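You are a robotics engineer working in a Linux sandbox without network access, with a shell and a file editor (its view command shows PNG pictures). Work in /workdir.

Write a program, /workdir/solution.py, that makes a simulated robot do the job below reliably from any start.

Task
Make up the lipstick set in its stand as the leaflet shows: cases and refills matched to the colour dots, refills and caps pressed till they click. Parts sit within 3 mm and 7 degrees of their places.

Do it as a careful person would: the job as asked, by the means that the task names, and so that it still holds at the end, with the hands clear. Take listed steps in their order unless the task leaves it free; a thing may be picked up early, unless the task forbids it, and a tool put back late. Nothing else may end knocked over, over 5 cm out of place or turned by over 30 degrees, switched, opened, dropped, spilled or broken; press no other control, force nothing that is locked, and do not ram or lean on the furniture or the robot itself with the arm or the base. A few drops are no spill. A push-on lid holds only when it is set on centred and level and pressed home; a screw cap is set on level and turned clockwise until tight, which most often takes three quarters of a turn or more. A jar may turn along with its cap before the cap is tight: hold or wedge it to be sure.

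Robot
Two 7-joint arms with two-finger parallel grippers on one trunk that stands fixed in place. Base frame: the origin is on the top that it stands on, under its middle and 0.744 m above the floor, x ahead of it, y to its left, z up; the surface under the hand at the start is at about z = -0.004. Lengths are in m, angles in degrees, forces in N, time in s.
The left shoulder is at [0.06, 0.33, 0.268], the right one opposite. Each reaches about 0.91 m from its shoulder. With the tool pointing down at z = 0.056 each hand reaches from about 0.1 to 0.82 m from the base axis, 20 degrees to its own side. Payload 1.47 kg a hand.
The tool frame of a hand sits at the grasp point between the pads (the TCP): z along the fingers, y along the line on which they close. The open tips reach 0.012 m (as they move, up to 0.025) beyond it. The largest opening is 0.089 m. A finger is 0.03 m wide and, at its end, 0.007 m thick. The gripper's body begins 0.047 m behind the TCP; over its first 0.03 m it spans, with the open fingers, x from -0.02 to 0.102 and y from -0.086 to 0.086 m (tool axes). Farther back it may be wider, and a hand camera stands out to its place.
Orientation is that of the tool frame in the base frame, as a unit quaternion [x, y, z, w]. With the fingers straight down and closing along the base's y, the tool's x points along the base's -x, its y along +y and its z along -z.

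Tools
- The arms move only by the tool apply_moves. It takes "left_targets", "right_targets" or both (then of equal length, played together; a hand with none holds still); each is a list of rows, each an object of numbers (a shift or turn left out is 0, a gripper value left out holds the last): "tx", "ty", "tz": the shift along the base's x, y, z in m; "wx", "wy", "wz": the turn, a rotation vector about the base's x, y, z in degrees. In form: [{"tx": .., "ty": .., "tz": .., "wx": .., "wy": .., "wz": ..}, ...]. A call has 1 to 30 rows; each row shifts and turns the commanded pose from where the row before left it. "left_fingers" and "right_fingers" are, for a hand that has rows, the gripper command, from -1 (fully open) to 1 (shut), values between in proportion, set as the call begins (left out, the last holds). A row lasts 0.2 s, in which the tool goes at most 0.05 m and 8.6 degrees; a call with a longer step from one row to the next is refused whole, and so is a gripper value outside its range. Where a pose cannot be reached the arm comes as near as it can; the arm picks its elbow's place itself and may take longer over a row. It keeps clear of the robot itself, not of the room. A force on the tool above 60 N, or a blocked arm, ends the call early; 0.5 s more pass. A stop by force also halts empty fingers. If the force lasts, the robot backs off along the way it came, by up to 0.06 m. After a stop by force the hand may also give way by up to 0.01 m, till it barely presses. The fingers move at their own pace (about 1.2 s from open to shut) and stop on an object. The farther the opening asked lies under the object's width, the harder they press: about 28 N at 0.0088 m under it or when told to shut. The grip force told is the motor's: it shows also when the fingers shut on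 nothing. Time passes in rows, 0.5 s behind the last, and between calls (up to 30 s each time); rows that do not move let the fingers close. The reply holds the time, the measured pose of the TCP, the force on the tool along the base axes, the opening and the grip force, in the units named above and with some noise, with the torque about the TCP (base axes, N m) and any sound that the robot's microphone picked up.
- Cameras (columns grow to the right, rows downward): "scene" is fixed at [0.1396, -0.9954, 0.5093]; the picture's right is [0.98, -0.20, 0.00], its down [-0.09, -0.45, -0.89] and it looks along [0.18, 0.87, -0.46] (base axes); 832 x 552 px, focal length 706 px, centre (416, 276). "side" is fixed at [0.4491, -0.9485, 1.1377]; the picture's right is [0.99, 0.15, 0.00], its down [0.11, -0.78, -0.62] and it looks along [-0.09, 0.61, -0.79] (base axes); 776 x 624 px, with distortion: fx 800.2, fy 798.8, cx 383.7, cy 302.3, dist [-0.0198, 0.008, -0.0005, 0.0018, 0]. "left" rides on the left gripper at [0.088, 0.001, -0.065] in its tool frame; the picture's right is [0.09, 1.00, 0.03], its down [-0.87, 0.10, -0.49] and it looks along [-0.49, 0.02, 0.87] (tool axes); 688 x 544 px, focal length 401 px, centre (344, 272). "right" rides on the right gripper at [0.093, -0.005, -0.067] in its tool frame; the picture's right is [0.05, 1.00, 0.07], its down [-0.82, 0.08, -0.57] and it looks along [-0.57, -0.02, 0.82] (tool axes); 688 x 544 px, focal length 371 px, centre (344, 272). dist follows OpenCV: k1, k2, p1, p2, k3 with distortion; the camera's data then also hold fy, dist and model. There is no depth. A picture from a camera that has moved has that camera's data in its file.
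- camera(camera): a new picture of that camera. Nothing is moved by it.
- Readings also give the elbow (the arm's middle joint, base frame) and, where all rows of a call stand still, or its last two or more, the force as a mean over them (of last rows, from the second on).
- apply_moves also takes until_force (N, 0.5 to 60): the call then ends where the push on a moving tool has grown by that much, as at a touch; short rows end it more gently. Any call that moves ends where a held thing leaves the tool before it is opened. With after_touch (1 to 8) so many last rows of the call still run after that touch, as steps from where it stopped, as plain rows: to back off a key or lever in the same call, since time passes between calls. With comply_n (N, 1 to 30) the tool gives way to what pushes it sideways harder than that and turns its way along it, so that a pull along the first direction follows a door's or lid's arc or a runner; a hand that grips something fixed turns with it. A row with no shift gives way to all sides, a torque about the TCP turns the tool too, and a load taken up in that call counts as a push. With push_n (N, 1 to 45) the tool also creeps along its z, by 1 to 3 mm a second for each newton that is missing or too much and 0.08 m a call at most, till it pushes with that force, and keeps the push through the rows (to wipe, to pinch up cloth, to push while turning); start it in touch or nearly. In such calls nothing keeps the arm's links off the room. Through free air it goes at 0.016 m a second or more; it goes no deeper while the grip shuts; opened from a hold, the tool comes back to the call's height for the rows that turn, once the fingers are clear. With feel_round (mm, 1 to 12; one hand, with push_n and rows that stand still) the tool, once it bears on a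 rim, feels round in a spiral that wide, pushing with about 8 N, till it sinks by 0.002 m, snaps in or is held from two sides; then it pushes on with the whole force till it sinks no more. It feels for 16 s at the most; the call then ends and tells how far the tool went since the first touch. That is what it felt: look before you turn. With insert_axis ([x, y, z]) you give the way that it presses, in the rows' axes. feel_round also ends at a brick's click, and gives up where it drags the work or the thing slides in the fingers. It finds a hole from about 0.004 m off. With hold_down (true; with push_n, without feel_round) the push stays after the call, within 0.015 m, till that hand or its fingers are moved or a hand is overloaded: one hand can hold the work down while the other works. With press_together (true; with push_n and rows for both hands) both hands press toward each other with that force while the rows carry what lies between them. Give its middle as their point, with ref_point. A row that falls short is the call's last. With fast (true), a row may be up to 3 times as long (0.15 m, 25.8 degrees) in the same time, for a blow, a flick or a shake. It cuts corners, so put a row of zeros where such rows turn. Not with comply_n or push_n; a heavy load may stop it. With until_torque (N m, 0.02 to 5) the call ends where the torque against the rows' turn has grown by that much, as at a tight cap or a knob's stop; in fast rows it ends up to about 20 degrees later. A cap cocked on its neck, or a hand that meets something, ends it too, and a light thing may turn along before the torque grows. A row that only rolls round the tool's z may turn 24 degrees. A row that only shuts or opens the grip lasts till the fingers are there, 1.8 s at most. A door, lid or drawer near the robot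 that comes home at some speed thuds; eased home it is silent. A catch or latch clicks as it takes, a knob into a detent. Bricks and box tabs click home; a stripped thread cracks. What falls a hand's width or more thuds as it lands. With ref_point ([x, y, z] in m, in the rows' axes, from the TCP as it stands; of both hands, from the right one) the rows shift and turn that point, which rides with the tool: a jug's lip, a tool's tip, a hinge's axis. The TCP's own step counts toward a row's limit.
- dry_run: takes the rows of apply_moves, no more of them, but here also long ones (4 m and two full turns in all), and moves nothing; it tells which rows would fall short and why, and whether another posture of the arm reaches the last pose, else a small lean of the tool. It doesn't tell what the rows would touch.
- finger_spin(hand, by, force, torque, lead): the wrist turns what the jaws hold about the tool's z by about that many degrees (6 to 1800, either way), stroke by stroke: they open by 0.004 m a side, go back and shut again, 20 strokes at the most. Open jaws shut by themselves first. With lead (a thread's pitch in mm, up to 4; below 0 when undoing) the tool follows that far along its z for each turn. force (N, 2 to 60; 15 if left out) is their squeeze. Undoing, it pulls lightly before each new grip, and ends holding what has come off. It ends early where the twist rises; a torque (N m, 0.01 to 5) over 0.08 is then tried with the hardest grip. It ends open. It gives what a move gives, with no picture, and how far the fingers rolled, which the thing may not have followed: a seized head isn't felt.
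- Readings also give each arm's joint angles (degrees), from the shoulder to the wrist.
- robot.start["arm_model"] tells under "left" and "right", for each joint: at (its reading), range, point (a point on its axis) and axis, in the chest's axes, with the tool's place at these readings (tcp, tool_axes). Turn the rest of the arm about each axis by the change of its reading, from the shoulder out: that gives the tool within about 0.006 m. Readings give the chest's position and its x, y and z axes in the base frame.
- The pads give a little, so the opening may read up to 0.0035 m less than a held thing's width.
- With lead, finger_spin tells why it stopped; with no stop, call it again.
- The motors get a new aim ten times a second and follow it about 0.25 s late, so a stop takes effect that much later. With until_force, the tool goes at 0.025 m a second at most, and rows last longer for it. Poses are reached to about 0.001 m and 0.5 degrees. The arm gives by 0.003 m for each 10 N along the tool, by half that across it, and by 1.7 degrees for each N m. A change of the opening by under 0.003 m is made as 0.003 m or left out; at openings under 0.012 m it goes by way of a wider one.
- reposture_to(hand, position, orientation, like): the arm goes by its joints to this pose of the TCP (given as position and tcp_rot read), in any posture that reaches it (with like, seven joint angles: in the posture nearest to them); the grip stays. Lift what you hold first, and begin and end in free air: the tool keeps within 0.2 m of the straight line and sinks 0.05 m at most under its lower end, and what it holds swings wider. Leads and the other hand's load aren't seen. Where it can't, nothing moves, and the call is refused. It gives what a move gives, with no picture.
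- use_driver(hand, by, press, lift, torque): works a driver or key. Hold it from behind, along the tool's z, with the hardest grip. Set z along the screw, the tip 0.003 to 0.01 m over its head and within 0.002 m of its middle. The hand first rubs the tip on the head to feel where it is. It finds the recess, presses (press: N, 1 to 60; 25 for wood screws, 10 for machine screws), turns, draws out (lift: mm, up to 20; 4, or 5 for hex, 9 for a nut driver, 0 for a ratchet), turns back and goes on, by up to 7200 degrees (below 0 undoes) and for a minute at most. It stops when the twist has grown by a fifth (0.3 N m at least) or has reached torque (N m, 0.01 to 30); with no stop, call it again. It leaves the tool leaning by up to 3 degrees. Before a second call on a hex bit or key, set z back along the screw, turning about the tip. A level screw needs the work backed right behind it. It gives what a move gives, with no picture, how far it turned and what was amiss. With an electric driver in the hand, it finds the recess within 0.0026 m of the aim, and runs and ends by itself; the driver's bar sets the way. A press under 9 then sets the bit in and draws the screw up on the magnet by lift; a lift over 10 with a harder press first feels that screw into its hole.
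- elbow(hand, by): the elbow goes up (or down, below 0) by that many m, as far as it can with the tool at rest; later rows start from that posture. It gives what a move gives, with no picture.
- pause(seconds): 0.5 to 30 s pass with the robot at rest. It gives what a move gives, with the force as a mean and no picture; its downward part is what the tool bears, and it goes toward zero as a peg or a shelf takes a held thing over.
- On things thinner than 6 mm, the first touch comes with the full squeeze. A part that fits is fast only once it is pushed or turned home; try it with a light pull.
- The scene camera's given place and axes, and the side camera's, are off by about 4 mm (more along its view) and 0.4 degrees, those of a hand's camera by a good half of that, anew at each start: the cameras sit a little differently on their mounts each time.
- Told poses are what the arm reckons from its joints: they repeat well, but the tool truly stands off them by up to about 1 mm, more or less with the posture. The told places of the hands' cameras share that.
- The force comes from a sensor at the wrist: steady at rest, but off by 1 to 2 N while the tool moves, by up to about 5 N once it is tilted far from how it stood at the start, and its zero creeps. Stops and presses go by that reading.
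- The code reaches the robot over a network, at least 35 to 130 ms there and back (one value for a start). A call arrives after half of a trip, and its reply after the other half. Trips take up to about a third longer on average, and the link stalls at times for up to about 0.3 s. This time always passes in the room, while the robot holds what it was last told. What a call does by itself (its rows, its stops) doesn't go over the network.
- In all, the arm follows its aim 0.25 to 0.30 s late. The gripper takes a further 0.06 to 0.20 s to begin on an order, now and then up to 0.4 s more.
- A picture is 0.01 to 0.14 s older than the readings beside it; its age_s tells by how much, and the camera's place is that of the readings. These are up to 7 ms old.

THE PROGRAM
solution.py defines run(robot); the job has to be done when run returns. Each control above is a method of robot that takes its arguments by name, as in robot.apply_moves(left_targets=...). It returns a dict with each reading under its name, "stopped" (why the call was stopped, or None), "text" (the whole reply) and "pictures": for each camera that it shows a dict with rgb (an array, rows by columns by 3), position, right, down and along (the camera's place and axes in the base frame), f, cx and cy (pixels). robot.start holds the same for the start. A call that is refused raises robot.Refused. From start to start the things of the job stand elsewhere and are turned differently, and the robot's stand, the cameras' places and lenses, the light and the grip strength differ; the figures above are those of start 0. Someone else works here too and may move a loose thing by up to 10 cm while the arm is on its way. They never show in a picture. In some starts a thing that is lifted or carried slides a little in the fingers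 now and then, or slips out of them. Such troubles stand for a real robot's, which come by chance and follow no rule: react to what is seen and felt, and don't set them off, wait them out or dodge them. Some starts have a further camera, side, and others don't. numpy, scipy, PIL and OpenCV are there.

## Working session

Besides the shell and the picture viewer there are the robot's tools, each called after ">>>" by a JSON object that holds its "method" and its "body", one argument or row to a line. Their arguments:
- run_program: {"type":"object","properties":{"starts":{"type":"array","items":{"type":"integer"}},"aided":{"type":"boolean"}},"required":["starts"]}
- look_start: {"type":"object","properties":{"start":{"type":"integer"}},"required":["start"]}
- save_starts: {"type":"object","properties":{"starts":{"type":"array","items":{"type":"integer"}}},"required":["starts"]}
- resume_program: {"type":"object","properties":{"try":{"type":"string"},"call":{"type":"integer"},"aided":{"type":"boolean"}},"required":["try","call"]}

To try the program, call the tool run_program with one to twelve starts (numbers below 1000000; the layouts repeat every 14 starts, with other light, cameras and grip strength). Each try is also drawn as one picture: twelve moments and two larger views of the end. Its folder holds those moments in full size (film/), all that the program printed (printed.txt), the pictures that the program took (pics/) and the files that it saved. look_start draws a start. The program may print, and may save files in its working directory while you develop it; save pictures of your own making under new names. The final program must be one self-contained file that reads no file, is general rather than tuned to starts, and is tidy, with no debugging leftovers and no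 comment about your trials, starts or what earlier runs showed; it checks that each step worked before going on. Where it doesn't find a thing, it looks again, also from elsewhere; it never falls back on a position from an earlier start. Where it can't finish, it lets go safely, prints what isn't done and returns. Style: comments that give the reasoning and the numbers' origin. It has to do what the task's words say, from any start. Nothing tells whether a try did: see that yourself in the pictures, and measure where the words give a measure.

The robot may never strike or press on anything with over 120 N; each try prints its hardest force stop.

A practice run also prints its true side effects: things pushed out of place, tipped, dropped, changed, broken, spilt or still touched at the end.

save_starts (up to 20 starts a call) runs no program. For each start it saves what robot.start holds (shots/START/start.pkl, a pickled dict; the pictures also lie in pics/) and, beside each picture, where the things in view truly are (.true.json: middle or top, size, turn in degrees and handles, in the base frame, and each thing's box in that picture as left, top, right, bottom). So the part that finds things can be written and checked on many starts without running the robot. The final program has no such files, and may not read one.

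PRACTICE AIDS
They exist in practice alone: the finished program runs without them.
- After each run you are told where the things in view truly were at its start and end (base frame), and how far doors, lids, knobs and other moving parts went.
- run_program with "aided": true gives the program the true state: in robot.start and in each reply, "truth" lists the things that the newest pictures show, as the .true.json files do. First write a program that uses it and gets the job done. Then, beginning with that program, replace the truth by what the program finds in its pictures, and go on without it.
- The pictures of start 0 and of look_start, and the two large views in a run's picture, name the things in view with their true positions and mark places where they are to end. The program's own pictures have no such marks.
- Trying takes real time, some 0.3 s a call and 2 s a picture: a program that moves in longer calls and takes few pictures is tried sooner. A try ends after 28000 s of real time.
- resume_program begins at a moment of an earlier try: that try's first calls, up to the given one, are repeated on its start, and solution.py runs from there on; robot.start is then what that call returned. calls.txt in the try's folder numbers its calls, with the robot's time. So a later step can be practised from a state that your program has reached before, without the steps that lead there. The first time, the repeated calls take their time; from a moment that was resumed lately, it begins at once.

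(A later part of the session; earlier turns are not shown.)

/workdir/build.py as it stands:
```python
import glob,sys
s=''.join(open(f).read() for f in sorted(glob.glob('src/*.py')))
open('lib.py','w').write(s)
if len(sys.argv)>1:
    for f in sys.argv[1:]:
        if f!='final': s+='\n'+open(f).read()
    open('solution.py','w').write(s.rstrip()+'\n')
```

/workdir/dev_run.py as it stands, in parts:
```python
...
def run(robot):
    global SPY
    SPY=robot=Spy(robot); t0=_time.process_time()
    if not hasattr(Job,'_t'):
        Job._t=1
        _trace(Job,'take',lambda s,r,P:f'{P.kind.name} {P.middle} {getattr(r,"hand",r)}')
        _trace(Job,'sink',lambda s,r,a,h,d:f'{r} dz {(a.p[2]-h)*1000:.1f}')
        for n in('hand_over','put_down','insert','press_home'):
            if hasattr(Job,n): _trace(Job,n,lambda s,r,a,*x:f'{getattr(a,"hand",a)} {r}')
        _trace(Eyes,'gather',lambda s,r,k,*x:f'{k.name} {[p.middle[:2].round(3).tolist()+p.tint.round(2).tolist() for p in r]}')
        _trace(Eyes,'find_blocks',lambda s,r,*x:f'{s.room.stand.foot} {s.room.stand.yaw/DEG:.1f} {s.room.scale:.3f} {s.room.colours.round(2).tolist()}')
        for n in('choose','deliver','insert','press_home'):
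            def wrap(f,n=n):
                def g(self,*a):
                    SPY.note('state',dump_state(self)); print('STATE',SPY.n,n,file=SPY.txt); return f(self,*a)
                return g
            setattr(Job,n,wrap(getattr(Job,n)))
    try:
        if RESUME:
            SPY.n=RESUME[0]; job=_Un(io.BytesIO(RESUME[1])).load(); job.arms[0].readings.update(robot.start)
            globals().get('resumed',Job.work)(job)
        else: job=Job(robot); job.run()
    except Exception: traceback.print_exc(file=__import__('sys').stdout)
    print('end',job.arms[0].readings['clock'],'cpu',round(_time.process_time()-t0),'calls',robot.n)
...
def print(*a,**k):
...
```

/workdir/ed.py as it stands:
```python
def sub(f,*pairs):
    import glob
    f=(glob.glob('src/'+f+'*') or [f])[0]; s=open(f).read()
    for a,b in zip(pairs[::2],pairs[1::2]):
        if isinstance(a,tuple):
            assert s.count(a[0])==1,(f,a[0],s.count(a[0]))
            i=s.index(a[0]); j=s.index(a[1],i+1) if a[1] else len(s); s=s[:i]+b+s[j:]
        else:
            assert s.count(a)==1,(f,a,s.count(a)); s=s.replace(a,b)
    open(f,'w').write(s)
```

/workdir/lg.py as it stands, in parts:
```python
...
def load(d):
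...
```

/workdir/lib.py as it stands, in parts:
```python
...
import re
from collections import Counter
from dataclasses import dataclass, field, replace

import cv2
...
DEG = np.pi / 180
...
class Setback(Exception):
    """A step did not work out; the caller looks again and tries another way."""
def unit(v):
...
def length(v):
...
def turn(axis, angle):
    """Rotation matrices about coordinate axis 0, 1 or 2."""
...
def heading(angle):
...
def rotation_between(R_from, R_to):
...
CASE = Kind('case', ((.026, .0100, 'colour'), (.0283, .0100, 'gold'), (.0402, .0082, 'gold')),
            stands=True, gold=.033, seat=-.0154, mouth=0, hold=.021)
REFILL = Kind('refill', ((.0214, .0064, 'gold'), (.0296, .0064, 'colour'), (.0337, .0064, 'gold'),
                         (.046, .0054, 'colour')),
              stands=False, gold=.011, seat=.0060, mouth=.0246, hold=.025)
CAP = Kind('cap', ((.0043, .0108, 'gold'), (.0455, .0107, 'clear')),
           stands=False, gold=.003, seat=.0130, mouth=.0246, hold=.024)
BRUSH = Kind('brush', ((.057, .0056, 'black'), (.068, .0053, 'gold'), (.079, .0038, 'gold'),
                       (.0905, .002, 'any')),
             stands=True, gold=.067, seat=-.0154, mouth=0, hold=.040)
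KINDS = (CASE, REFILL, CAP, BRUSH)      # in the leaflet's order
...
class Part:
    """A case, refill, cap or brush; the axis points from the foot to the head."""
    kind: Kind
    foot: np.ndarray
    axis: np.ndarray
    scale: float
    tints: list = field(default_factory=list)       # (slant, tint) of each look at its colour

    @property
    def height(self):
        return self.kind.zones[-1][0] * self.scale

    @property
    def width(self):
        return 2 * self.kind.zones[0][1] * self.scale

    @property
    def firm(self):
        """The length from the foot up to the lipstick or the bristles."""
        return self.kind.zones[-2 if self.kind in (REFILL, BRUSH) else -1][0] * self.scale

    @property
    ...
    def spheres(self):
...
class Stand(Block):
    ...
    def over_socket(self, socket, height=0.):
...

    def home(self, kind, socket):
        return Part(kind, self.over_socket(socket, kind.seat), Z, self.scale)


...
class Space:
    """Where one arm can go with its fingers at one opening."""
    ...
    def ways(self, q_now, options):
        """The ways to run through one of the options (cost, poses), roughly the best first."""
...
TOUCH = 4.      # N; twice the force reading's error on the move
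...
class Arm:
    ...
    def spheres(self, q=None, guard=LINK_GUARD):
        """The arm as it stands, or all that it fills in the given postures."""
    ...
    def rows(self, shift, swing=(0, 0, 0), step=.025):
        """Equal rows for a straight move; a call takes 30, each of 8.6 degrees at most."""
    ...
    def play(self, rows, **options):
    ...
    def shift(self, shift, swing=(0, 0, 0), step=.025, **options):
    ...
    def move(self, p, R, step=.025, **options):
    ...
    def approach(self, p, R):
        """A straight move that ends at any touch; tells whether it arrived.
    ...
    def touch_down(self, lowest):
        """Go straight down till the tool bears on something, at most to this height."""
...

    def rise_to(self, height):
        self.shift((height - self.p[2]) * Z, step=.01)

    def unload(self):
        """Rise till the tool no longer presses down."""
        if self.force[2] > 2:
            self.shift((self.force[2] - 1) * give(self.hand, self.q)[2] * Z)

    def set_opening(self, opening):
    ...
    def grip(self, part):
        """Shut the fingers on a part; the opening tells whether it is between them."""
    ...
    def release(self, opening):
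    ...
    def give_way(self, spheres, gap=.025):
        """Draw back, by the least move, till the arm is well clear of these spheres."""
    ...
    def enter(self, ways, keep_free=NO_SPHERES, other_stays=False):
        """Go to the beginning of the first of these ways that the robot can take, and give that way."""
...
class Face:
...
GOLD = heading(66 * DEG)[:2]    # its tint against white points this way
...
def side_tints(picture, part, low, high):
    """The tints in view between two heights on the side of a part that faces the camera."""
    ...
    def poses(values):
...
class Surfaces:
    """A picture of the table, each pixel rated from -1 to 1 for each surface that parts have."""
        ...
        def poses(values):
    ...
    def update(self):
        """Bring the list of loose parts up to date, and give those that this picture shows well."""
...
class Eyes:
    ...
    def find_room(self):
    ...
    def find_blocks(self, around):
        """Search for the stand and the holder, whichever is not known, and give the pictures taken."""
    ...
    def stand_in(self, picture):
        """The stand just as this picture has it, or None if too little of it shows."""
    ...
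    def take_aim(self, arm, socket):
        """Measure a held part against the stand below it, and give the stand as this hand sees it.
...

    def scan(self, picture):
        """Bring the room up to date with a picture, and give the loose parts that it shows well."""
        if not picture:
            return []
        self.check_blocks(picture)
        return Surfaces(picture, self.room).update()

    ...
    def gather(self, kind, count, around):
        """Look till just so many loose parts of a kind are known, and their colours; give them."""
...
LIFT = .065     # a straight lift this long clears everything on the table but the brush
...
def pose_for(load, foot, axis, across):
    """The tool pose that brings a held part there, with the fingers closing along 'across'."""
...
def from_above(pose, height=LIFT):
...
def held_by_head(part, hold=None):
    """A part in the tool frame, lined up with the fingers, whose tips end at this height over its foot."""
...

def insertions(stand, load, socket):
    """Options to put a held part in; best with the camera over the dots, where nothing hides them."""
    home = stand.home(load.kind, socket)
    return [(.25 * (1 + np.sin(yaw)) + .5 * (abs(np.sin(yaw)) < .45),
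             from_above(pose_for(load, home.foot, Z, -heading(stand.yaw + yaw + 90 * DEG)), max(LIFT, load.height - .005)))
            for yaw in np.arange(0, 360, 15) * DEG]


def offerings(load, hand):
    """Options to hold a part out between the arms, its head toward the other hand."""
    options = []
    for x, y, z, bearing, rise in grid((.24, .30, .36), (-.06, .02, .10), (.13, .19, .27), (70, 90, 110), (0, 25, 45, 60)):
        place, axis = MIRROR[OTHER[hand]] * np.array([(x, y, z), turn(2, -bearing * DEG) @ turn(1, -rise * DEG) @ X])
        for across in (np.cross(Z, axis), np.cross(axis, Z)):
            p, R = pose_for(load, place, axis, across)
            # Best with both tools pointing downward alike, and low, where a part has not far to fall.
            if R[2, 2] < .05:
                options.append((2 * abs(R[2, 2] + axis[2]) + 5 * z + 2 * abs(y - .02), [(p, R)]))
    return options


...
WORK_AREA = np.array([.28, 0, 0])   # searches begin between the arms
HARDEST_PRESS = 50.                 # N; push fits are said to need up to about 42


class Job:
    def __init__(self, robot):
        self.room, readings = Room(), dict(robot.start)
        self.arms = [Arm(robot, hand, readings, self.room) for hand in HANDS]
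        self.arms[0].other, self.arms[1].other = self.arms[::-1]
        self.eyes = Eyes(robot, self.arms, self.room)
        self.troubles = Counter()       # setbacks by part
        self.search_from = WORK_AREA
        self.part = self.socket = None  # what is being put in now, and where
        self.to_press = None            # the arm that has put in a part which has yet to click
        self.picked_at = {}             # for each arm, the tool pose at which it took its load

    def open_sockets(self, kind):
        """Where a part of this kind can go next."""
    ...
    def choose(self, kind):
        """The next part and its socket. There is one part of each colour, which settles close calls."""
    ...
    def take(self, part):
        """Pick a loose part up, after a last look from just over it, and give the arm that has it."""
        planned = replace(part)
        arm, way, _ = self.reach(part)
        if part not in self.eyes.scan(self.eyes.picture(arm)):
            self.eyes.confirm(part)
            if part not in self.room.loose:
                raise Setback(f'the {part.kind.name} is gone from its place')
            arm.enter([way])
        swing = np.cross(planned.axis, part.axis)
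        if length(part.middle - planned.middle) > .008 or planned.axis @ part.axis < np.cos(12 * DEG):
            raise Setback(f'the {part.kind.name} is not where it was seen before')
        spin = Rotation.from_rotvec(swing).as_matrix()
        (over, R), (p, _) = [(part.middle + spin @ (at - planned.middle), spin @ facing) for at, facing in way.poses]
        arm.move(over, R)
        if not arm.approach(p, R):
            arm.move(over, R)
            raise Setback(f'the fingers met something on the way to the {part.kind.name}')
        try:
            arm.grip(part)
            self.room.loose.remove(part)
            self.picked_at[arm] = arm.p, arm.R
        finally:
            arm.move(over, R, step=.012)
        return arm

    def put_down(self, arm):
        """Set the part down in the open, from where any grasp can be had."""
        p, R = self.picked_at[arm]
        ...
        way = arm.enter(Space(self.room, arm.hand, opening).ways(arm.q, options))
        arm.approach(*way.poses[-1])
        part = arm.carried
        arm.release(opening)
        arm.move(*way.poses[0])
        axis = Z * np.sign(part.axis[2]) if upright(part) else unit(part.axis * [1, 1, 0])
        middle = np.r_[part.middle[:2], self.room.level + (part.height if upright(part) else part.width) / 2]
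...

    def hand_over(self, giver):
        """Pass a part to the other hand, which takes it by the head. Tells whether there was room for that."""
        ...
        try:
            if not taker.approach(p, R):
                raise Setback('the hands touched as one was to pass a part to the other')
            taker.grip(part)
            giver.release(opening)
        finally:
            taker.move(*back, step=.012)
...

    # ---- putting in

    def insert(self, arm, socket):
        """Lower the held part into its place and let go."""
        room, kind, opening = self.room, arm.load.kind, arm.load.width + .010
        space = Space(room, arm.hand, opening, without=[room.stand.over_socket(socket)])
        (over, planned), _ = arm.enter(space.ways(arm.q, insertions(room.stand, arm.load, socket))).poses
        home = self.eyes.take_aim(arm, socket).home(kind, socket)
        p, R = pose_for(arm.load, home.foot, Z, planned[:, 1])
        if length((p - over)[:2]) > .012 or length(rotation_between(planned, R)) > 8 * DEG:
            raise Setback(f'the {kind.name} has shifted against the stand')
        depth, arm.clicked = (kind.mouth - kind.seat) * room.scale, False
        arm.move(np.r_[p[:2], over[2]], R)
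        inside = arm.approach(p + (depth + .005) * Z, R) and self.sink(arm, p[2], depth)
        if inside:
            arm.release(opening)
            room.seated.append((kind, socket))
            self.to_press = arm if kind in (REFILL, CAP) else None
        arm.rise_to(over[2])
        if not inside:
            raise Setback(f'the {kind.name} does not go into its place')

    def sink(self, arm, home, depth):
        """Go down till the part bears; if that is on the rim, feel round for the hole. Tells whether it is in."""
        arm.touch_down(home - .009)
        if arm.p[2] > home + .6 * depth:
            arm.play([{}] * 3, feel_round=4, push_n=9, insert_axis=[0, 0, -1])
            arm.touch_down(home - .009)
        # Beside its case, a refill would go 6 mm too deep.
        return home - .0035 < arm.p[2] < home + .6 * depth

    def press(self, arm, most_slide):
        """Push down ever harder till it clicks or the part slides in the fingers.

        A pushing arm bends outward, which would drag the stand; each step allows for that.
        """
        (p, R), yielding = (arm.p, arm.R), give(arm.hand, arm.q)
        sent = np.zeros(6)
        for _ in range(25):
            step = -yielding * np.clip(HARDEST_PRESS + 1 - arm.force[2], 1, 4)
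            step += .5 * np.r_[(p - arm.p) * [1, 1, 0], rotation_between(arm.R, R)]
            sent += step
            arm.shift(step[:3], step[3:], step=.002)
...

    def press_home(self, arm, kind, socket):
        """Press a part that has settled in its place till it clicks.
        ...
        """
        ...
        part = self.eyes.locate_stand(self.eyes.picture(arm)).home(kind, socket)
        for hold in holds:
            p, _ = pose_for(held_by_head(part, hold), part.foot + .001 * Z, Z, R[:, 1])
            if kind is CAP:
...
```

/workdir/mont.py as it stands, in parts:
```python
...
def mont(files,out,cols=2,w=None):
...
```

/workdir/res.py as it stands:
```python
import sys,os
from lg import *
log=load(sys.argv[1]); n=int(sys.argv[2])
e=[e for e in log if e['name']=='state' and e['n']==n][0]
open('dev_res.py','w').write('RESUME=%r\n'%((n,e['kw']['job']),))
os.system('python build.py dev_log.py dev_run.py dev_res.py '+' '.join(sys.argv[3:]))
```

>>> {"method": "resume_program", "body": {
  "try": "026_start5",
  "call": 355,
  "aided": true
}}

```text
start 5: the program ran to its end; ended at 624 s after 57 calls; force stops 0; side effects: lip cap is still touched; picture: runs/033_start5/film.png
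truly, at the start (base frame, m): lipstick case middle [0.185, 0.135, 0.017], turned 117.0 degrees; lipstick case middle [0.2, 0.39, 0.017], turned -148.0 degrees; lipstick case middle [0.325, 0.3, 0.017], turned 37.0 degrees; lipstick case middle [0.453, 0.392, 0.017], turned 129.0 degrees; lip brush middle [0.237, -0.292, 0.047], turned -177.0 degrees; lipstick refill middle [0.382, -0.32, 0.004], turned 140.0 degrees; clear lipstick cap middle [0.242, 0.149, 0.008], turned 114.0 degrees; lipstick refill middle [0.425, -0.253, 0.004], turned 29.0 degrees; clear lipstick cap middle [0.3, 0.207, 0.008], turned 171.0 degrees; lipstick refill middle [0.335, -0.352, 0.004], turned 62.0 degrees; clear lipstick cap middle [0.422, 0.147, 0.008], turned -59.0 degrees; lipstick refill middle [0.419, -0.182, 0.004], turned -92.0 degrees; clear lipstick cap middle [0.425, 0.249, 0.008], turned 126.0 degrees; lipstick stand middle [0.32, 0.033, 0.01], turned -101.0 degrees; lipstick leaflet middle [0.636, 0.004, 0.126], turned -89.0 degrees; refill holder middle [0.201, -0.218, 0.005], turned -64.0 degrees
truly, at the end (base frame, m): lipstick case middle [0.349, 0.107, 0.026], turned -44.0 degrees; lipstick case middle [0.34, 0.067, 0.039], turned -11.0 degrees; lipstick case middle [0.331, 0.026, 0.026], turned 27.0 degrees; lipstick case middle [0.322, -0.015, 0.026], turned 74.0 degrees; lip brush middle [0.237, -0.292, 0.047], turned -177.0 degrees; lipstick refill middle [0.349, 0.107, 0.05], turned 3.0 degrees; clear lipstick cap middle [0.34, 0.067, 0.069], turned 19.0 degrees; lipstick refill middle [0.34, 0.067, 0.062], turned -11.0 degrees; clear lipstick cap middle [0.3, 0.207, 0.008], turned 171.0 degrees; lipstick refill middle [0.331, 0.026, 0.05], turned 2.0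 degrees; clear lipstick cap middle [0.422, 0.147, 0.008], turned -59.0 degrees; lipstick refill middle [0.322, -0.015, 0.05], turned -11.0 degrees; clear lipstick cap middle [0.425, 0.249, 0.008], turned 126.0 degrees; lipstick stand middle [0.324, 0.029, 0.01], turned -102.0 degrees; lipstick leaflet middle [0.636, 0.004, 0.126], turned -89.0 degrees; refill holder middle [0.201, -0.218, 0.005], turned -64.0 degrees
0.066, 0.068], 0, 39.0)]
back [0.3393 0.0666 0.0948] [0.0, -0.1, -0.5] 0.0208 [('case', [0.34, 0.067, 0.036], 0, -10.0), ('cap', [0.339, 0.066, 0.067], 0, 19.0)]
side [0.3419 0.0671 0.0952] [-0.4, -0.1, 0.2] 0.0208 [('case', [0.34, 0.067, 0.027], 1, -11.0), ('cap', [0.342, 0.067, 0.067], 0, 19.0)]
side [0.34   0.0693 0.0951] [0.2, -0.2, -0.2] 0.0208 [('case', [0.339, 0.068, 0.027], 3, -11.0), ('cap', [0.34, 0.069, 0.067], 0, 19.0)]
side [0.3378 0.0666 0.0947] [-0.1, 0.1, -0.4] 0.0208 [('case', [0.338, 0.067, 0.027], 5, -11.0), ('cap', [0.337, 0.066, 0.067], 0, 19.0)]
side [0.3396 0.0648 0.0956] [0.0, 0.1, -0.5] 0.0208 [('case', [0.339, 0.067, 0.027], 3, -10.0), ('cap', [0.339, 0.064, 0.068], 0, 19.0)]
up14 [0.34   0.0671 0.0988] [0.0, -0.1, -0.6] 0.0208 [('case', [0.339, 0.068, 0.03], 1, -12.0), ('cap', [0.34, 0.067, 0.071], 0, 19.0)]
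down [0.3414 0.0672 0.095 ] [-0.4, -0.1, 0.5] 0.0208 [('case', [0.34, 0.068, 0.027], 1, -11.0), ('cap', [0.341, 0.067, 0.067], 0, 19.0)]
up13 [0.3411 0.0668 0.1077] [0.0, -0.3, -0.8] 0.0208 [('case', [0.34, 0.068, 0.039], 2, -12.0), ('cap', [0.341, 0.067, 0.08], 0, 19.0)]
centre [0.3402 0.0673 0.1074] [-0.1, -0.1, -0.5] 0.0208 [('case', [0.339, 0.067, 0.026], 0, -12.0), ('cap', [0.34, 0.067, 0.08], 0, 19.0)]
down [0.3396 0.0685 0.0899] [-0.1, -0.4, 0.0] 0.0208 [('case', [0.339, 0.068, 0.027], 1, -12.0), ('cap', [0.339, 0.068, 0.062], 0, 19.0)]
up13 [0.3396 0.0685 0.1026] [0.0, -0.2, -0.3] 0.0208 [('case', [0.339, 0.068, 0.026], 0, -12.0), ('cap', [0.339, 0.068, 0.075], 0, 19.0)]
centre [0.3392 0.0675 0.1025] [0.0, -0.2, -0.2] 0.0208 [('case', [0.339, 0.068, 0.026], 0, -12.0), ('cap', [0.339, 0.067, 0.075], 0, 19.0)]
down [0.3389 0.0673 0.0847] [0.1, -0.3, 0.0] 0.0208 [('case', [0.339, 0.067, 0.026], 0, -12.0), ('cap', [0.339, 0.067, 0.057], 0, 19.0)]
up13 [0.3383 0.0665 0.098 ] [-0.1, -0.3, -0.5] 0.0208 [('case', [0.339, 0.067, 0.026], 0, -12.0), ('cap', [0.338, 0.066, 0.07], 0, 19.0)]
centre [0.3394 0.0676 0.0975] [-0.1, -0.1, -0.4] 0.0208 [('case', [0.339, 0.067, 0.026], 0, -12.0), ('cap', [0.339, 0.067, 0.07], 0, 19.0)]
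down [0.3394 0.0658 0.085 ] [0.2, 1.0, 0.4] 0.0208 [('case', [0.34, 0.066, 0.027], 1, -12.0), ('cap', [0.339, 0.065, 0.057], 0, 19.0)]
up13 [0.3397 0.0651 0.0975] [-0.2, 0.0, -0.6] 0.0208 [('case', [0.34, 0.066, 0.039], 2, -12.0), ('cap', [0.339, 0.065, 0.07], 0, 19.0)]
centre [0.34   0.0671 0.0972] [-0.4, -0.4, -0.7] 0.0208 [('case', [0.34, 0.067, 0.039], 0, -11.0), ('cap', [0.34, 0.067, 0.069], 0, 19.0)]
```

```bash
cd /workdir && head -5 runs/033_start5/printed.txt; ls runs/033_start5/pics | head -50; cat mont.py
```

```text
grip [0.3397 0.0667 0.0849] [-0.1, -0.1, 0.0] 0.0208 [('case', [0.34, 0.067, 0.026], 0, -11.0), ('cap', [0.339, 0.066, 0.057], 0, 19.0)]
up10 [0.3394 0.0666 0.0949] [-0.1, 0.0, -0.5] 0.0208 [('case', [0.34, 0.067, 0.037], 0, -11.0), ('cap', [0.339, 0.066, 0.067], 0, 19.0)]
wait [0.3394 0.0666 0.0947] [0.0, -0.2, -0.7] 0.0208 [('case', [0.34, 0.067, 0.036], 0, -10.0), ('cap', [0.339, 0.066, 0.067], 0, 19.0)]
twist [0.3395 0.0668 0.0951] [0.1, 0.1, -0.6] 0.0208 [('case', [0.34, 0.067, 0.037], 0, 10.0), ('cap', [0.339, 0.066, 0.068], 0, 39.0)]
back [0.3393 0.0666 0.0948] [0.0, -0.1, -0.5] 0.0208 [('case', [0.34, 0.067, 0.036], 0, -10.0), ('cap', [0.339, 0.066, 0.067], 0, 19.0)]
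405_left.json
405_left.png
407_left.json
407_left.png
409_left.json
409_left.png
411_left.json
411_left.png
413_left.json
413_left.png
415_left.json
415_left.png
418_left.json
418_left.png
421_left.json
421_left.png
424_left.json
424_left.png
427_left.json
427_left.png
431_left.json
431_left.png
433_left.json
433_left.png
435_left.json
435_left.png
440_left.json
440_left.png
442_left.json
442_left.png
444_left.json
444_left.png
448_left.json
448_left.png
450_left.json
450_left.png
452_left.json
452_left.png
456_left.json
456_left.png
458_left.json
458_left.png
460_left.json
460_left.png
import cv2,numpy as np,sys
def mont(files,out,cols=2,w=None):
    ims=[cv2.imread(f) if isinstance(f,str) else f for f in files]
    if w: ims=[cv2.resize(i,(w,int(i.shape[0]*w/i.shape[1])),interpolation=cv2.INTER_AREA if w<i.shape[1] else cv2.INTER_CUBIC) for i in ims]
    H=max(i.shape[0] for i in ims);W=max(i.shape[1] for i in ims)
    rows=(len(ims)+cols-1)//cols
    M=np.zeros((rows*H,cols*W,3),np.uint8)
    for k,i in enumerate(ims): M[k//cols*H:k//cols*H+i.shape[0],k%cols*W:k%cols*W+i.shape[1]]=i
    cv2.imwrite(out,M)
if __name__=='__main__':
    mont(sys.argv[4:],sys.argv[1],int(sys.argv[2]),int(sys.argv[3]) or None)
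```

```bash
cd /workdir && python - <<'E'
from mont import *
ims=[cv2.resize(cv2.imread(f'runs/033_start5/pics/{n}_left.png')[150:400,200:480],None,fx=2,fy=2,interpolation=cv2.INTER_CUBIC) for n in (405,452,460)]
mont(ims,'o.png',3)
E
```

```text
(no output)
```

View /workdir/o.png

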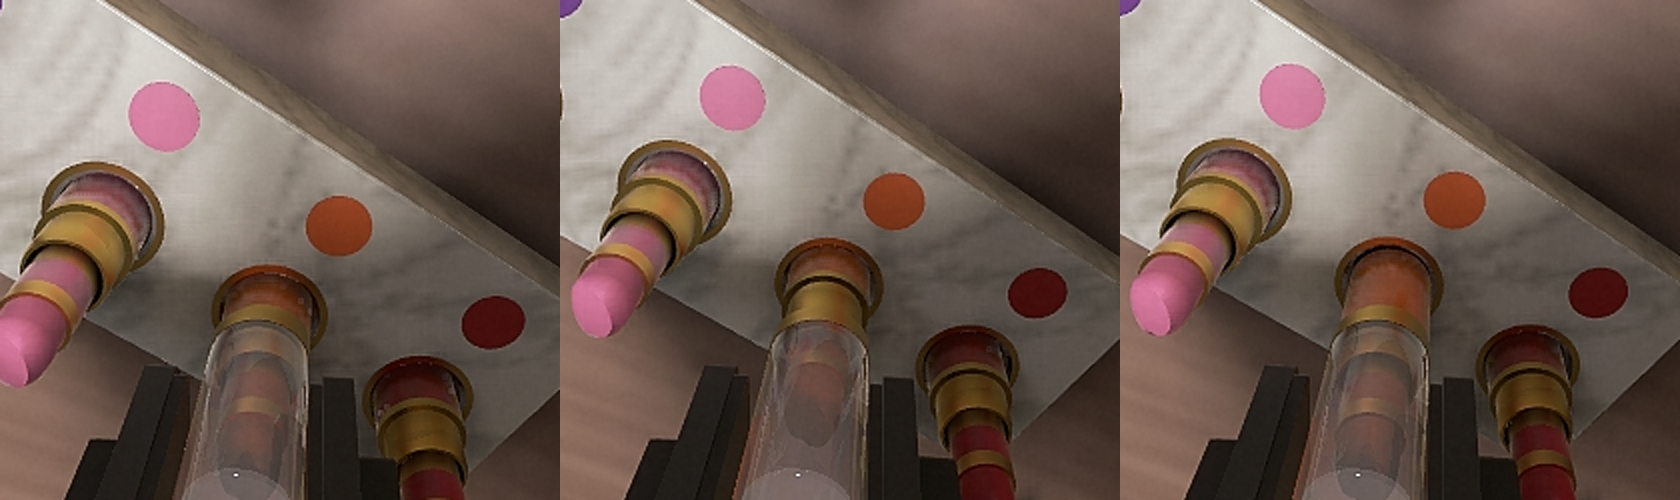

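```bash
cd /workdir && cat src/c_plan.py; for r in runs/02*_start*; do [ -f $r/log.txt ] && grep -H -B7 "left the tool" $r/log.txt | cut -c1-170; done | sed 's/runs.//; s/.log.txt//' | head -40
```

```text
# --------------------------------------------------------------------------- planning

# About how far a turn of each joint by one radian moves the arm.
LEVERS = np.array([.5, .5, .35, .35, .2, .25, .08])
# The gaps to the table, walls, leaflet, things and the rest of the robot are kept apart,
# for the tool and for the links; last comes the arm's gap to itself. DOUBT is how wrong
# each may be (the links add the play of the elbow); ROOMY is wanted on top in transit.
DOUBT = np.array([.0005, .010, .004, .001, .002, .01, .015, .012, .01, .002, LINK_GUARD])
ROOMY = np.array([.070, .040, .030, .025, .030, .06, .030, .030, .03, .030, .012])


def plain(hand, q):
    """Whether a posture is fit to pause in: tool low and downward, wrist bent and well out.

    reposture_to only takes a posture near the one asked. With a straight wrist, or with
    the upper arm leaning far back, the nearest that it finds may be quite another.
    """
    p, R = tool_pose(hand, q)
    wrist = p - .2 * R[..., 2] - SHOULDER * MIRROR[hand]
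    return ((p[..., 2] < .5) & (p[..., 0] > 0) & (R[..., 2, 2] < 0) & (length(wrist[..., :2]) > .15)
            & (np.abs(q[..., 5]) > 15 * DEG) & (q[..., 1] > -52 * DEG))


@dataclass
class Way:
    """Straight tool moves from pose to pose, with the postures that they pass through."""
    cost: float
    poses: list
    postures: np.ndarray


class Space:
    """Where one arm can go with its fingers at one opening."""

    def __init__(self, room, hand, opening, avoid=NO_SPHERES, load=None, without=()):
        self.room, self.hand = room, hand
        self.tool = np.vstack([hand_spheres(opening), load.spheres() if load else NO_SPHERES])
        self.parts = np.vstack([FLANGES] + [part.spheres() for part in room.parts() if not any(
            length((part.foot - point)[:2]) < .004 for point in without)])
        other_foot = link_spheres(OTHER[hand], np.zeros(7), LINK_GUARD)[ARM_LINKS == 0]
        self.robot = np.vstack([MAST_SPHERES, FOOT_GUARDS, other_foot, avoid])

    def _gaps_of(self, spheres):
        room, centres = self.room, spheres[..., :3]
        local = room.table.to_local(centres)
        table, walls, easel, blocks = np.array([
            local[..., 2], (room.table.size / 2 - local)[..., :2].min(-1) + WALL_GAP,
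            room.easel.distance(centres),
            np.min([block.distance(centres) for block in room.blocks()], 0)]) - spheres[..., 3]
        return np.stack([table, walls, easel, np.minimum(blocks, gaps_to(spheres, self.parts)),
                         gaps_to(spheres, self.robot)], -1).min(-2)

    def tool_gaps(self, p, R):
        return self._gaps_of(placed(self.tool, p, R)) - DOUBT[:5]

    def gaps(self, q):
        """The eleven gaps for each of the postures q; all are positive where it is free."""
        tool, links = placed(self.tool, *tool_pose(self.hand, q)), link_spheres(self.hand, q)
        own = np.min([(length(a[:, :, None, :3] - b[:, None, :, :3]) - a[:, :, None, 3] - b[:, None, :, 3]).min((1, 2))
                      for a, b in ((tool[:, self.tool[:, 3] > .005], links[:, ARM_LINKS < 6]),
                                   (links[:, ARM_LINKS > 4], links[:, ARM_LINKS < 3]))], 0)
        return np.c_[self._gaps_of(tool), self._gaps_of(links[:, ARM_LINKS > 0]), own] - DOUBT

    def ways(self, q_now, options):
        """The ways to run through one of the options (cost, poses), roughly the best first."""
        ranked = []
        for cost, poses in options:
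            points = np.vstack([np.linspace(a[0], b[0], 7) for a, b in zip(poses, poses[1:] + poses[-1:])])
            gaps = self.tool_gaps(points, poses[-1][1]).min(0)
            if gaps.min() > 0:
                # A gap that shrinks to nothing weighs as much as a metre of travel.
                cost += np.exp(-gaps[1:] / [.015, .008, .003, .008]).sum()
                q = postures(self.hand, *poses[-1])
                # Stops, a straight elbow or wrist, leaning back and twisting make moves unsure.
                poor = (np.exp(-joint_room(q) / (8 * DEG)) + np.exp((35 * DEG - q[:, 3]) / (10 * DEG))
                        + np.exp(-np.abs(q[:, 5]) / (15 * DEG)) + 2 * np.maximum(-50 * DEG - q[:, 1], 0)
                        + .08 * q[:, 2] ** 2 + .04 * q[:, 4] ** 2)
                ranked += [(c, poses, posture) for c, posture in
                           zip(cost + poor + .4 * length((q - q_now) * LEVERS), q)]
        ranked.sort(key=lambda entry: entry[0])
        tries = Counter()
        for first in range(0, len(ranked), 250):
            batch = ranked[first:first + 250]
            gaps = self.gaps(np.array([entry[2] for entry in batch]))[:, 5:]
            costs = np.array([entry[0] for entry in batch]) + np.exp(-np.maximum(gaps, 0) / .015).sum(1)
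            for i in np.argsort(costs):
                _, poses, q = batch[i]
                if gaps[i].min() > 0 and tries[id(poses)] < 6:
                    tries[id(poses)] += 1
                    path = self.follow(q, poses[-2::-1])
                    if path is not None:
                        yield Way(costs[i], poses, path[::-1])

    def follow(self, q, poses):
        """The postures on straight moves from q through the poses, or None if they aren't free."""
        path = q[None]
        for pose in poses:
            line = follow_line(self.hand, path[-1], *pose)
            if line is None or self.gaps(line[1:]).min() < 0:
                return None
            path = np.vstack([path, line])
        return path

    def route(self, start, goal):
        """Postures to pass on straight joint moves; two random trees grow till they meet."""
        ends = np.array([start, goal])
        end_gaps = self.gaps(ends)
        if end_gaps[1].min() < 0:
            raise Setback(f'something is in the way of the {self.hand} arm')

        def free(a, b):
            q = np.linspace(a, b, int(np.abs(b - a) @ LEVERS / .02) + 2)
            # Where an end is tight, the gap only has to widen with the distance from it.
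            away = np.maximum(length((q - ends[:, None]) * LEVERS) - .04, 0)[..., None]
            need = np.minimum(share * ROOMY, (np.minimum(end_gaps * .7, end_gaps - .001)[:, None]
                                              + .25 * share * away).min(0))
            return all((self.gaps(q[i::4]) >= need[i::4]).all() for i in range(min(4, len(q))))

        for share, draws in ((1, 150), (.5, 400), (.2, 1000)):
            path = [start, goal] if free(start, goal) else None
            trees = [[[start]], [[goal]]]
            for draw in range(draws):
                if path:
                    break
                aim = np.clip(start + RANDOM.random() * (goal - start) + RANDOM.normal(size=7)
                              * RANDOM.uniform(.1, .4 + min(draw / 60, 1.5)), *(JOINT_RANGE + [.08, -.08]).T)
                mine, theirs = trees[draw % 2], trees[1 - draw % 2]
                branch = min(mine, key=lambda b: length((b[-1] - aim) * LEVERS))
                q = branch[-1] + (aim - branch[-1]) * min(1, .25 / length((aim - branch[-1]) * LEVERS))
                if plain(self.hand, q) and free(branch[-1], q):
                    mine.append(branch + [q])
                    facing = min(theirs, key=lambda b: length((b[-1] - q) * LEVERS))
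                    if free(q, facing[-1]):
                        path = (mine[-1] + facing[::-1])[::-1 if draw % 2 else 1]
            if path:
                short, i = [], 0
                while i < len(path) - 1:
                    i = next(j for j in range(len(path) - 1, i, -1) if j == i + 1 or free(path[i], path[j]))
                    short.append(path[i])
                return short
        raise Setback(f'no free route for the {self.hand} arm')


026_start3-160 apply l 309.1 [  4.7 -13.3 -14.5] for=4 -> [288.4  11.8 164.5] F [0.2, 0.4, -0.1] w 0.0293 
026_start3-161 apply l 310.7 [0 0 0] fin=1 -> [288.5  11.7 164.7] F [-0.8, 0.0, -0.1] w 0.0125 
026_start3-162 apply r 312.1 [0 0 0] fin=0.36 -> [305.2 -33.6 144.7] F [-2.2, -1.8, 1.8] w 0.028 
026_start3-163 apply l 313.5 [-10.1  26.8  28.8]  -> [278.3  39.2 193.8] F [0.2, 0.2, -0.1] w 0.0125 
026_start3-[151-163] hand_over right True 1s
026_start3-STATE 163 insert
026_start3-164 repos l 315.6 [0 0 0]  -> [121.9  61.1 121. ] F [0.1, 0.2, -0.3] w 0.0125 
026_start3:165 165 rp left [ -55.  -48.   76.  140. -128.  -67.  -55.] [-0.  3.  1. -1. -1.  1.  3.] stopped (left hand): the held thing left the tool; the c
026_start3:165 repos l 317.6 [0 0 0]  -> [244.  121.4 133.9] F [0.0, 0.1, 0.0] w 0.0 ['stopped (left hand): the held thing left the tool; the commanded pose 
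```

```bash
cd /workdir && cat src/f1_stand.py; sed -n 1,75p src/e_picture.py
```

```text
# --------------------------------------------------------------------------- stand and holder

class Face:
    """The pale top of the stand or the holder: a rectangle with round spots (x, y, radius) in rows."""

    def __init__(self, build, size, spots):
        self.build, self.size, self.spots = build, size, np.array(spots)
        # Points on all edges, each with the direction from the dark side to the pale one.
        ring = heading(np.arange(12) * 30 * DEG)
        points = [(x, y, 0) + radius * ring for x, y, radius in spots]
        paler = [ring] * len(spots)
        for side, along, count in ((X, Y, 6), (-X, Y, 6), (Y, X, 16), (-Y, X, 16)):
            points.append((side / 2 + np.linspace(-.44, .44, count)[:, None] * along) * size)
            paler.append(np.tile(-side, (count, 1)))
        self.points, self.paler = np.vstack(points), np.vstack(paler)

    def contrast(self, picture, poses, reach):
        """Per edge point, from -1 to 1, for poses (x, y, z of the top, turn, scale); and which are seen."""
        R = turn(2, -poses[:, 3])
        change, seen = picture.step_across(poses[:, None, :3] + poses[:, 4, None, None] * self.points @ R,
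                                           self.paler @ R, reach)
        # Whatever its colour, a spot or the table is darker than the top in green or in blue.
        step = -np.minimum(change[..., 1], change[..., 2])
        return seen * step / (np.abs(step) + .2), seen

    def pose_of(self, block):
        return np.r_[block.foot + block.size[2] * Z, block.yaw, block.size[0] / self.size[0]]

    def agreement(self, picture, block, seated=()):
        """The share of the edges in view that are really there, and the share that is in view."""
        covered = picture.without(block.home(*place) for place in seated)
        contrast, seen = self.contrast(covered, self.pose_of(block)[None], 2.5)
        return (contrast > .3).sum() / max(seen.sum(), 1), seen.mean()

    def fit(self, pictures, block, doubt=.003, free_scale=False):
        def score(poses):
            return sum(self.contrast(picture, poses, reach)[0].sum(1) for picture in pictures for reach in reaches)

        pose = self.pose_of(block)
        pixel = min(length(picture.origin - pose[:3]) / picture.f for picture in pictures)
        for spread, reaches in ((doubt, (2.5, doubt / pixel + 2)), (.001, (1.2,))):
            pose, _ = climb(score, pose, spread * np.array([1, 1, 1.5, 10, 8 * free_scale]), count=120)
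        return self.build(pose[:3] - self.size[2] * pose[4] * Z, pose[3], self.size * pose[4])

    def find(self, picture, level, scale, seated=()):
        """The block, if most of it is in the picture: any two spots a pitch apart suggest poses."""
        top, step = level + self.size[2] * scale, .002
        span = np.arange(-.35, .35, step)
        cells = (grid(span, span, [0]) + picture.on_level(picture.centre, top)).reshape(len(span), -1, 3)
        pixels = picture.project(cells)
        shade = picture.read(picture.log, pixels).min(-1)
        dip = cv2.GaussianBlur(cv2.morphologyEx(shade, cv2.MORPH_BLACKHAT, np.ones((15, 15))), (0, 0), 2.5)
        peaks = (dip == ndimage.maximum_filter(dip, 9)) & (dip > .1) & picture.shows(pixels)
        spots = cells[peaks][np.argsort(-dip[peaks])[:150]]
        pitch = (self.spots[1, 0] - self.spots[0, 0]) * scale
        poses = []
        for a, b in spots[np.argwhere(np.abs(cdist(spots, spots) / (2 * pitch) - 1) < .09)]:
            if length(spots - (a + b) / 2).min() < .005:
                yaw, size = np.arctan2(*(b - a)[1::-1]), scale * length(b - a) / (2 * pitch)
                poses += [np.r_[a - turn(2, yaw) @ (x, y, 0) * size, yaw, size] for x, y, _ in self.spots]
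        if not poses:
            return None
        pose = poses[np.argmax(self.contrast(picture, np.array(poses), 4)[0].sum(1))]
        # What looks larger than the scale says is nearer.
        middle = picture.origin + (pose[:3] - picture.origin) * scale / pose[4]
        block = self.fit([picture], self.build(middle - self.size[2] * scale * Z, pose[3], self.size * scale))
        there, in_view = self.agreement(picture, block, seated)[0], self.agreement(picture, block)[1]
        return block if there > .85 and in_view > .65 and abs(block.foot[2] - level) < .035 else None


# On the stand the spots are the colour dots and the gold rims of the sockets.
STAND_FACE = Face(Stand, STAND_SIZE, np.r_[np.c_[DOTS[:, :2], [.007] * 4], np.c_[SOCKETS[:, :2], [.0134] * 4 + [.009]]])
HOLDER_FACE = Face(Block, HOLDER_SIZE, np.c_[HOLES[:, :2], [.007] * 5])


def stand_white(pictures, stand):
    """The tint that one camera gives the stand's white top; overexposed pixels hardly count."""
    blank = stand.to_world(grid(SOCKETS[:4, 0] + .0215, np.linspace(-.028, .028, 9), STAND_SIZE[2:]) * stand.scale)
    views = [(picture, picture.project(blank)) for picture in pictures]
    weights = [p.shows(pixels) * np.where(p.read(p.rgb, pixels).max(-1) < 250, 1, .02) for p, pixels in views]
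    return np.average(np.vstack([p.read(p.tint, pixels) for p, pixels in views]), 0, np.hstack(weights) + 1e-9)


def dot_colours(pictures, stand):
    """Each dot's tint, from the picture in which the lamp's glare washes it out least."""
    dots = stand.to_world((DOTS[:, None] + .004 * heading(np.arange(8) * 45 * DEG)) * stand.scale)
    tints = np.array([(np.median(p.read(p.tint, p.project(dots)), 1) - p.white)
                      * p.shows(p.project(dots)).all(1, keepdims=True) for p in pictures])
    return tints[length(tints).argmax(0), range(len(DOTS))]


# --------------------------------------------------------------------------- pictures

class Picture:
    """A camera picture with its projection.

    Colours are kept as logarithms, so that exposure and colour cast are mere offsets.
    """

    def __init__(self, shot, correction=0., white=None):
        self.white = white
        self.rgb = np.asarray(shot['rgb'], np.float32)
        self.origin = np.asarray(shot['position'], float) + correction
        self.axes = np.array([shot['right'], shot['down'], shot['along']], float)
        self.f, self.centre = shot['f'], np.array([shot['cx'], shot['cy']]) - 0.5
        # The 8 grey levels added keep the grain in black areas from looking like colour.
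        self.log = np.log(cv2.GaussianBlur(self.rgb, (0, 0), 0.9) + 8)
        self.tint = -np.diff(self.log, axis=2)      # red over green, green over blue
        self.hidden = np.zeros(self.rgb.shape[:2], np.uint8)

    def project(self, points):
        local = (points - self.origin) @ self.axes.T
        return self.centre + self.f * local[..., :2] / np.maximum(local[..., 2:], 1e-3)

    def rays(self, pixels):
        local = (np.asarray(pixels, float) - self.centre) / self.f
        return unit(local @ self.axes[:2] + self.axes[2])

    def on_level(self, pixels, z):
        rays = self.rays(pixels)
        return self.origin + rays * (z - self.origin[2]) / np.minimum(rays[..., 2:], -1e-3)

    def read(self, image, pixels, outside=0):
        """Interpolated values of an image of this picture's size."""
        flat = np.clip(pixels, -9, 9999).reshape(-1, 2).astype(np.float32)
        count = len(flat)
        rows = np.resize(flat, (count // 512 + 1, 512, 2))     # remap takes no very long rows
        values = cv2.remap(image, rows, None, cv2.INTER_LINEAR, borderValue=(outside,) * 4)
        return values.reshape((-1,) + image.shape[2:])[:count].reshape(pixels.shape[:-1] + image.shape[2:])

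    def shows(self, pixels):
        return self.read(self.hidden, pixels, outside=255) == 0

    def _fill(self, mask, corners):
        corners = corners[(corners - self.origin) @ self.axes[2] > .01]
        if len(corners) > 2:
            pixels = np.clip(self.project(corners), -2e4, 2e4).round().astype(np.int32)
            cv2.fillConvexPoly(mask, cv2.convexHull(pixels), 255)
        return mask

    def region(self, corners):
        """The pixels covered by the convex body with these corners."""
        return self._fill(np.zeros_like(self.hidden), corners) > 0

    def hide(self, corners):
        self._fill(self.hidden, corners)

    def hide_spheres(self, spheres):
        ring = np.linspace(0, 2 * np.pi, 12, endpoint=False)[:, None]
        for centre, radius in zip(spheres[:, :3], spheres[:, 3]):
            ray = centre - self.origin
            if ray @ self.axes[2] > .3 * length(ray) > .4 * radius:
                a = unit(np.cross(ray, self.axes[0]))
                b = unit(np.cross(ray, a))
                self.hide(centre + (1.1 * radius + .001) * (np.cos(ring) * a + np.sin(ring) * b))

    def without(self, parts):
        """A copy in which these parts are hidden too."""
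        other = copy.copy(self)
        other.hidden = self.hidden.copy()
        for part in parts:
            other.hide_spheres(part.spheres())
        return other

    def step_across(self, points, outward, reach=2.5):
        """Colour just inside an edge less that just outside, and where that can be seen."""
```

```bash
cd /workdir && python - <<'E'
import ed
ed.sub('a_','from collections import Counter\n','from collections import Counter\nfrom contextlib import contextmanager\n')
ed.sub('d_',('    def rise_to(self, height):','    def unload'),'''    @contextmanager
    def reaching(self, out=Z):
        """Whatever happens on a reach into a tight place, the tool comes straight out again."""
        def back_out():
            way = (entry - self.p) @ out
            if way > .003:
                self.shift(way * out, step=.012)

        entry = self.p
        try:
            yield
        finally:
            try:
                back_out()
            finally:
                back_out()      # a slip cuts the first move short

''')
ed.sub('h_',('def insertions(','def offerings'),'''def insertions(stand, load, socket):
    """Options to put a held part in; best with the camera over the dots, where nothing hides them."""
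    home = stand.home(load.kind, socket)
    return [(.25 * (1 + np.sin(yaw)) + .5 * (abs(np.sin(yaw)) < .45),
             from_above(pose_for(load, home.foot, Z, -heading(stand.yaw + yaw + 90 * DEG)), max(LIFT, load.height - .005)))
            for yaw in np.arange(0, 360, 15) * DEG]


def with_detour(options, shift):
    """The same options, after a dip to a point that is so far from their end."""
    return [(cost, [(over, R), (over + shift * [1, 1, 0], R), (p + shift, R), (over + shift * [1, 1, 0], R), (over, R), (p, R)])
            for cost, ((over, R), (p, _)) in options]


''')
ed.sub('b_','''    def home(self, kind, socket):''','''    @property
    def cap_to_top(self):
        """From a cap's seat to the bare top between two dots, where the fingers clear the lipsticks."""
        return turn(2, self.yaw) @ [.0215, -.034, -CAP.seat] * self.scale

    def home(self, kind, socket):''')
ed.sub('g_','''    def scan(self, picture):''','''    def case_at_home(self, arm, socket):
        """Whether a case's neck shows gold where it should; on a lifted case, that place has its colour."""
        picture = self.picture(arm)
        case = (self.stand_in(picture) or self.room.stand).home(CASE, socket)
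        tint = side_tints(picture, case, .030, .0335).sum(0)
        return tint @ GOLD >= tint @ unit(self.room.colours[socket])

    def scan(self, picture):''')
ed.sub('i_',
'''HARDEST_PRESS = 50.                 # N; push fits are said to need up to about 42
''','''HARDEST_PRESS = 50.                 # N; push fits are said to need up to about 42
CATCH = .0013                       # a part rests so far over its seat till its catch gives
PATIENCE = 14                       # setbacks with one kind of part before the job is given up
''',
'''        self.troubles = Counter()       # setbacks by part
''','''        self.troubles = Counter()       # setbacks by part, and misfits by cap and socket
        self.rest = [arm.q for arm in self.arms]
''',
('''        if not arm.approach(p, R):
            arm.move(over, R)''','    def put_down'),'''        with arm.reaching(unit(over - p)):
            if not arm.approach(p, R):
                raise Setback(f'the fingers met something on the way to the {part.kind.name}')
            arm.grip(part)
            self.room.loose.remove(part)
            self.picked_at[arm] = arm.p, arm.R
        return arm

''',
'''        arm.approach(*way.poses[-1])
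        part = arm.carried
        arm.release(opening)
        arm.move(*way.poses[0])
''','''        with arm.reaching():
            arm.approach(*way.poses[-1])
            part = arm.carried
            arm.release(opening)
''',
'''        try:
            if not taker.approach(p, R):''','''        with taker.reaching(part.axis):
            if not taker.approach(p, R):''',
('''            giver.release(opening)
''','    # ---- putting in'),'''            self.picked_at[taker] = pose_for(taker.load, WORK_AREA + self.room.level * Z, Z, Y)
            giver.release(opening)
        return True

''',
('    def insert(self, arm, socket):','    def sink('),'''    def insert(self, arm, socket):
        """Lower the held part into its place and let go.

        The caps look alike, but not every case has a catch for every cap. One that finds
        none sinks right down to the case's shoulder; it is kept, to be tried on the next.
        """
        room, kind, opening = self.room, arm.load.kind, arm.load.width + .010
        space = Space(room, arm.hand, opening, without=[room.stand.over_socket(socket)])
        options = insertions(room.stand, arm.load, socket)
        way = arm.enter(space.ways(arm.q, with_detour(options, room.stand.cap_to_top) if kind is CAP else options))
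        (over, planned), home = way.poses[0], self.eyes.take_aim(arm, socket).home(kind, socket)
        arm.other.give_way(arm.spheres(way.postures, guard=0), gap=.005)
        p, R = pose_for(arm.load, home.foot, Z, planned[:, 1])
        if length((p - over)[:2]) > .012 or length(rotation_between(planned, R)) > 8 * DEG:
            raise Setback(f'the {kind.name} has shifted against the stand')
        over, depth, arm.clicked = np.r_[p[:2], over[2]], (kind.mouth - kind.seat) * room.scale, False
        if kind is CAP:
            p = self.feel_height(arm, over, p, R)
        arm.move(over, R)
        with arm.reaching():
            if not (arm.approach(p + (depth + .005) * Z, R) and self.sink(arm, p[2], depth)):
                raise Setback(f'the {kind.name} does not go into its place')
            # Each time that a case is tried again, it takes less to give it a chance.
            caught = arm.clicked or arm.p[2] - p[2] > CATCH * (.5 - .3 * self.troubles[self.part, socket])
            if kind is CAP and not caught and self.draw_off(arm, socket):
                self.troubles[self.part, socket] += 1
                return
            arm.release(opening)
            room.seated.append((kind, socket))
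            self.to_press = arm if kind in (REFILL, CAP) and not arm.clicked else None

    def feel_height(self, arm, over, p, R):
        """Correct the height of a cap's seat, which no camera tells finely enough, by touching the stand with it."""
        top = p + self.room.stand.cap_to_top
        arm.move(np.r_[top[:2], over[2]], R)
        with arm.reaching():
            if arm.approach(top + .008 * Z, R):
                arm.touch_down(top[2] - .011)
            error = arm.p[2] - top[2]
        if abs(error) > .006:
            raise Setback('the cap does not touch the stand where it should')
        return p + error * Z

''',
('    def press(self, arm, most_slide):','        """Push down'),'''    def draw_off(self, arm, socket):
        """Pull lightly at the held part and tell whether it comes off its case; if not, both are set back.

        A case is so light that mere friction lifts it. So the part is swayed on its way up,
        and a picture must show the case at home before it can have left its 15 mm deep socket.
        """
        (p, R), share = (arm.p, arm.R), np.linspace(0, 1, 29)
        for sway in (.0018, .0026):
            arm.move(p + .004 * Z, R, step=.003, until_force=TOUCH)
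            path = np.outer(np.minimum(1.4 * share, 1), .0095 * Z) + sway * np.sin(7 * np.pi * share)[:, None] * heading(np.pi * share)
            arm.play([arm.rows(step)[0] for step in np.diff(path, axis=0)])
            if self.eyes.case_at_home(arm, socket):
                return True
        arm.move(np.r_[p[:2], arm.p[2]], R)
        arm.touch_down(p[2] - .004)
        return False

    def press(self, arm, most_slide):
''',
('''        for hold in holds:
            p, _ =''',None),'''        with arm.reaching():
            for hold in holds:
                p, _ = pose_for(held_by_head(part, hold), part.foot + CATCH * Z, Z, R[:, 1])
                if kind is CAP:
                    arm.approach(p + .006 * Z, R)
                    arm.touch_down(p[2] - .007)
                    there = abs(arm.p[2] - p[2]) < .0035
                else:
                    there = arm.approach(p, R)
                    if there:
                        arm.set_opening(0)
                        there = abs(arm.opening - part.width) < .003
                if there:
                    self.press(arm, .004)
                arm.set_opening(opening)
                if arm.clicked or not there:
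                    break
        if not there:
            raise Setback(f'the {kind.name} is not felt in its place')
        if not arm.clicked:
            raise Setback(f'the {kind.name} did not click')
        self.to_press = None

    def deliver(self, arm, socket):
        if arm.load.axis[2] > -.8:
            if not self.hand_over(arm):
                return self.put_down(arm)
            arm = arm.other
        self.insert(arm, socket)

    def fill(self, kind):
        """Put in all the parts of one kind."""
        setbacks = 0
        while self.open_sockets(kind) or self.to_press:
            try:
                if self.to_press:
                    self.press_home(self.to_press, kind, self.socket)
                    continue
                arm = next((arm for arm in self.arms if arm.load), None)
                if not arm:
                    self.part, self.socket = self.choose(kind)
                    self.search_from = self.part.middle
                    arm = self.take(self.part)
                if kind is CAP:
                    self.socket = min(self.open_sockets(CAP), key=lambda socket: self.troubles[self.part, socket])
                self.deliver(arm, self.socket)
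            except Setback as setback:
                print(f'Setback: {setback.args[0]}.')
                setbacks += 1
                self.troubles[self.part] += 1
                if isinstance(setback, Slipped):
                    self.search_from = setback.args[1].middle * [1, 1, 0]
                if setbacks > 4:
                    raise

    def work(self):
        for kind in KINDS:
            self.fill(kind)

    def run(self):
        self.eyes.find_room()
        for picture in self.eyes.find_blocks(WORK_AREA):
            Surfaces(picture, self.room).update()
        for kind in KINDS:
            self.eyes.gather(kind, 1 if kind is BRUSH else 4, WORK_AREA)
        self.work()


def run(robot):
    Job(robot).run()
''')
ed.sub('dev_run.py',"for n in('hand_over','put_down','insert','press_home'):\n            if has","for n in('hand_over','put_down','insert','press_home','draw_off'):\n            if has")
E
python res.py 026_start5 339
```

```text
(no output)
```

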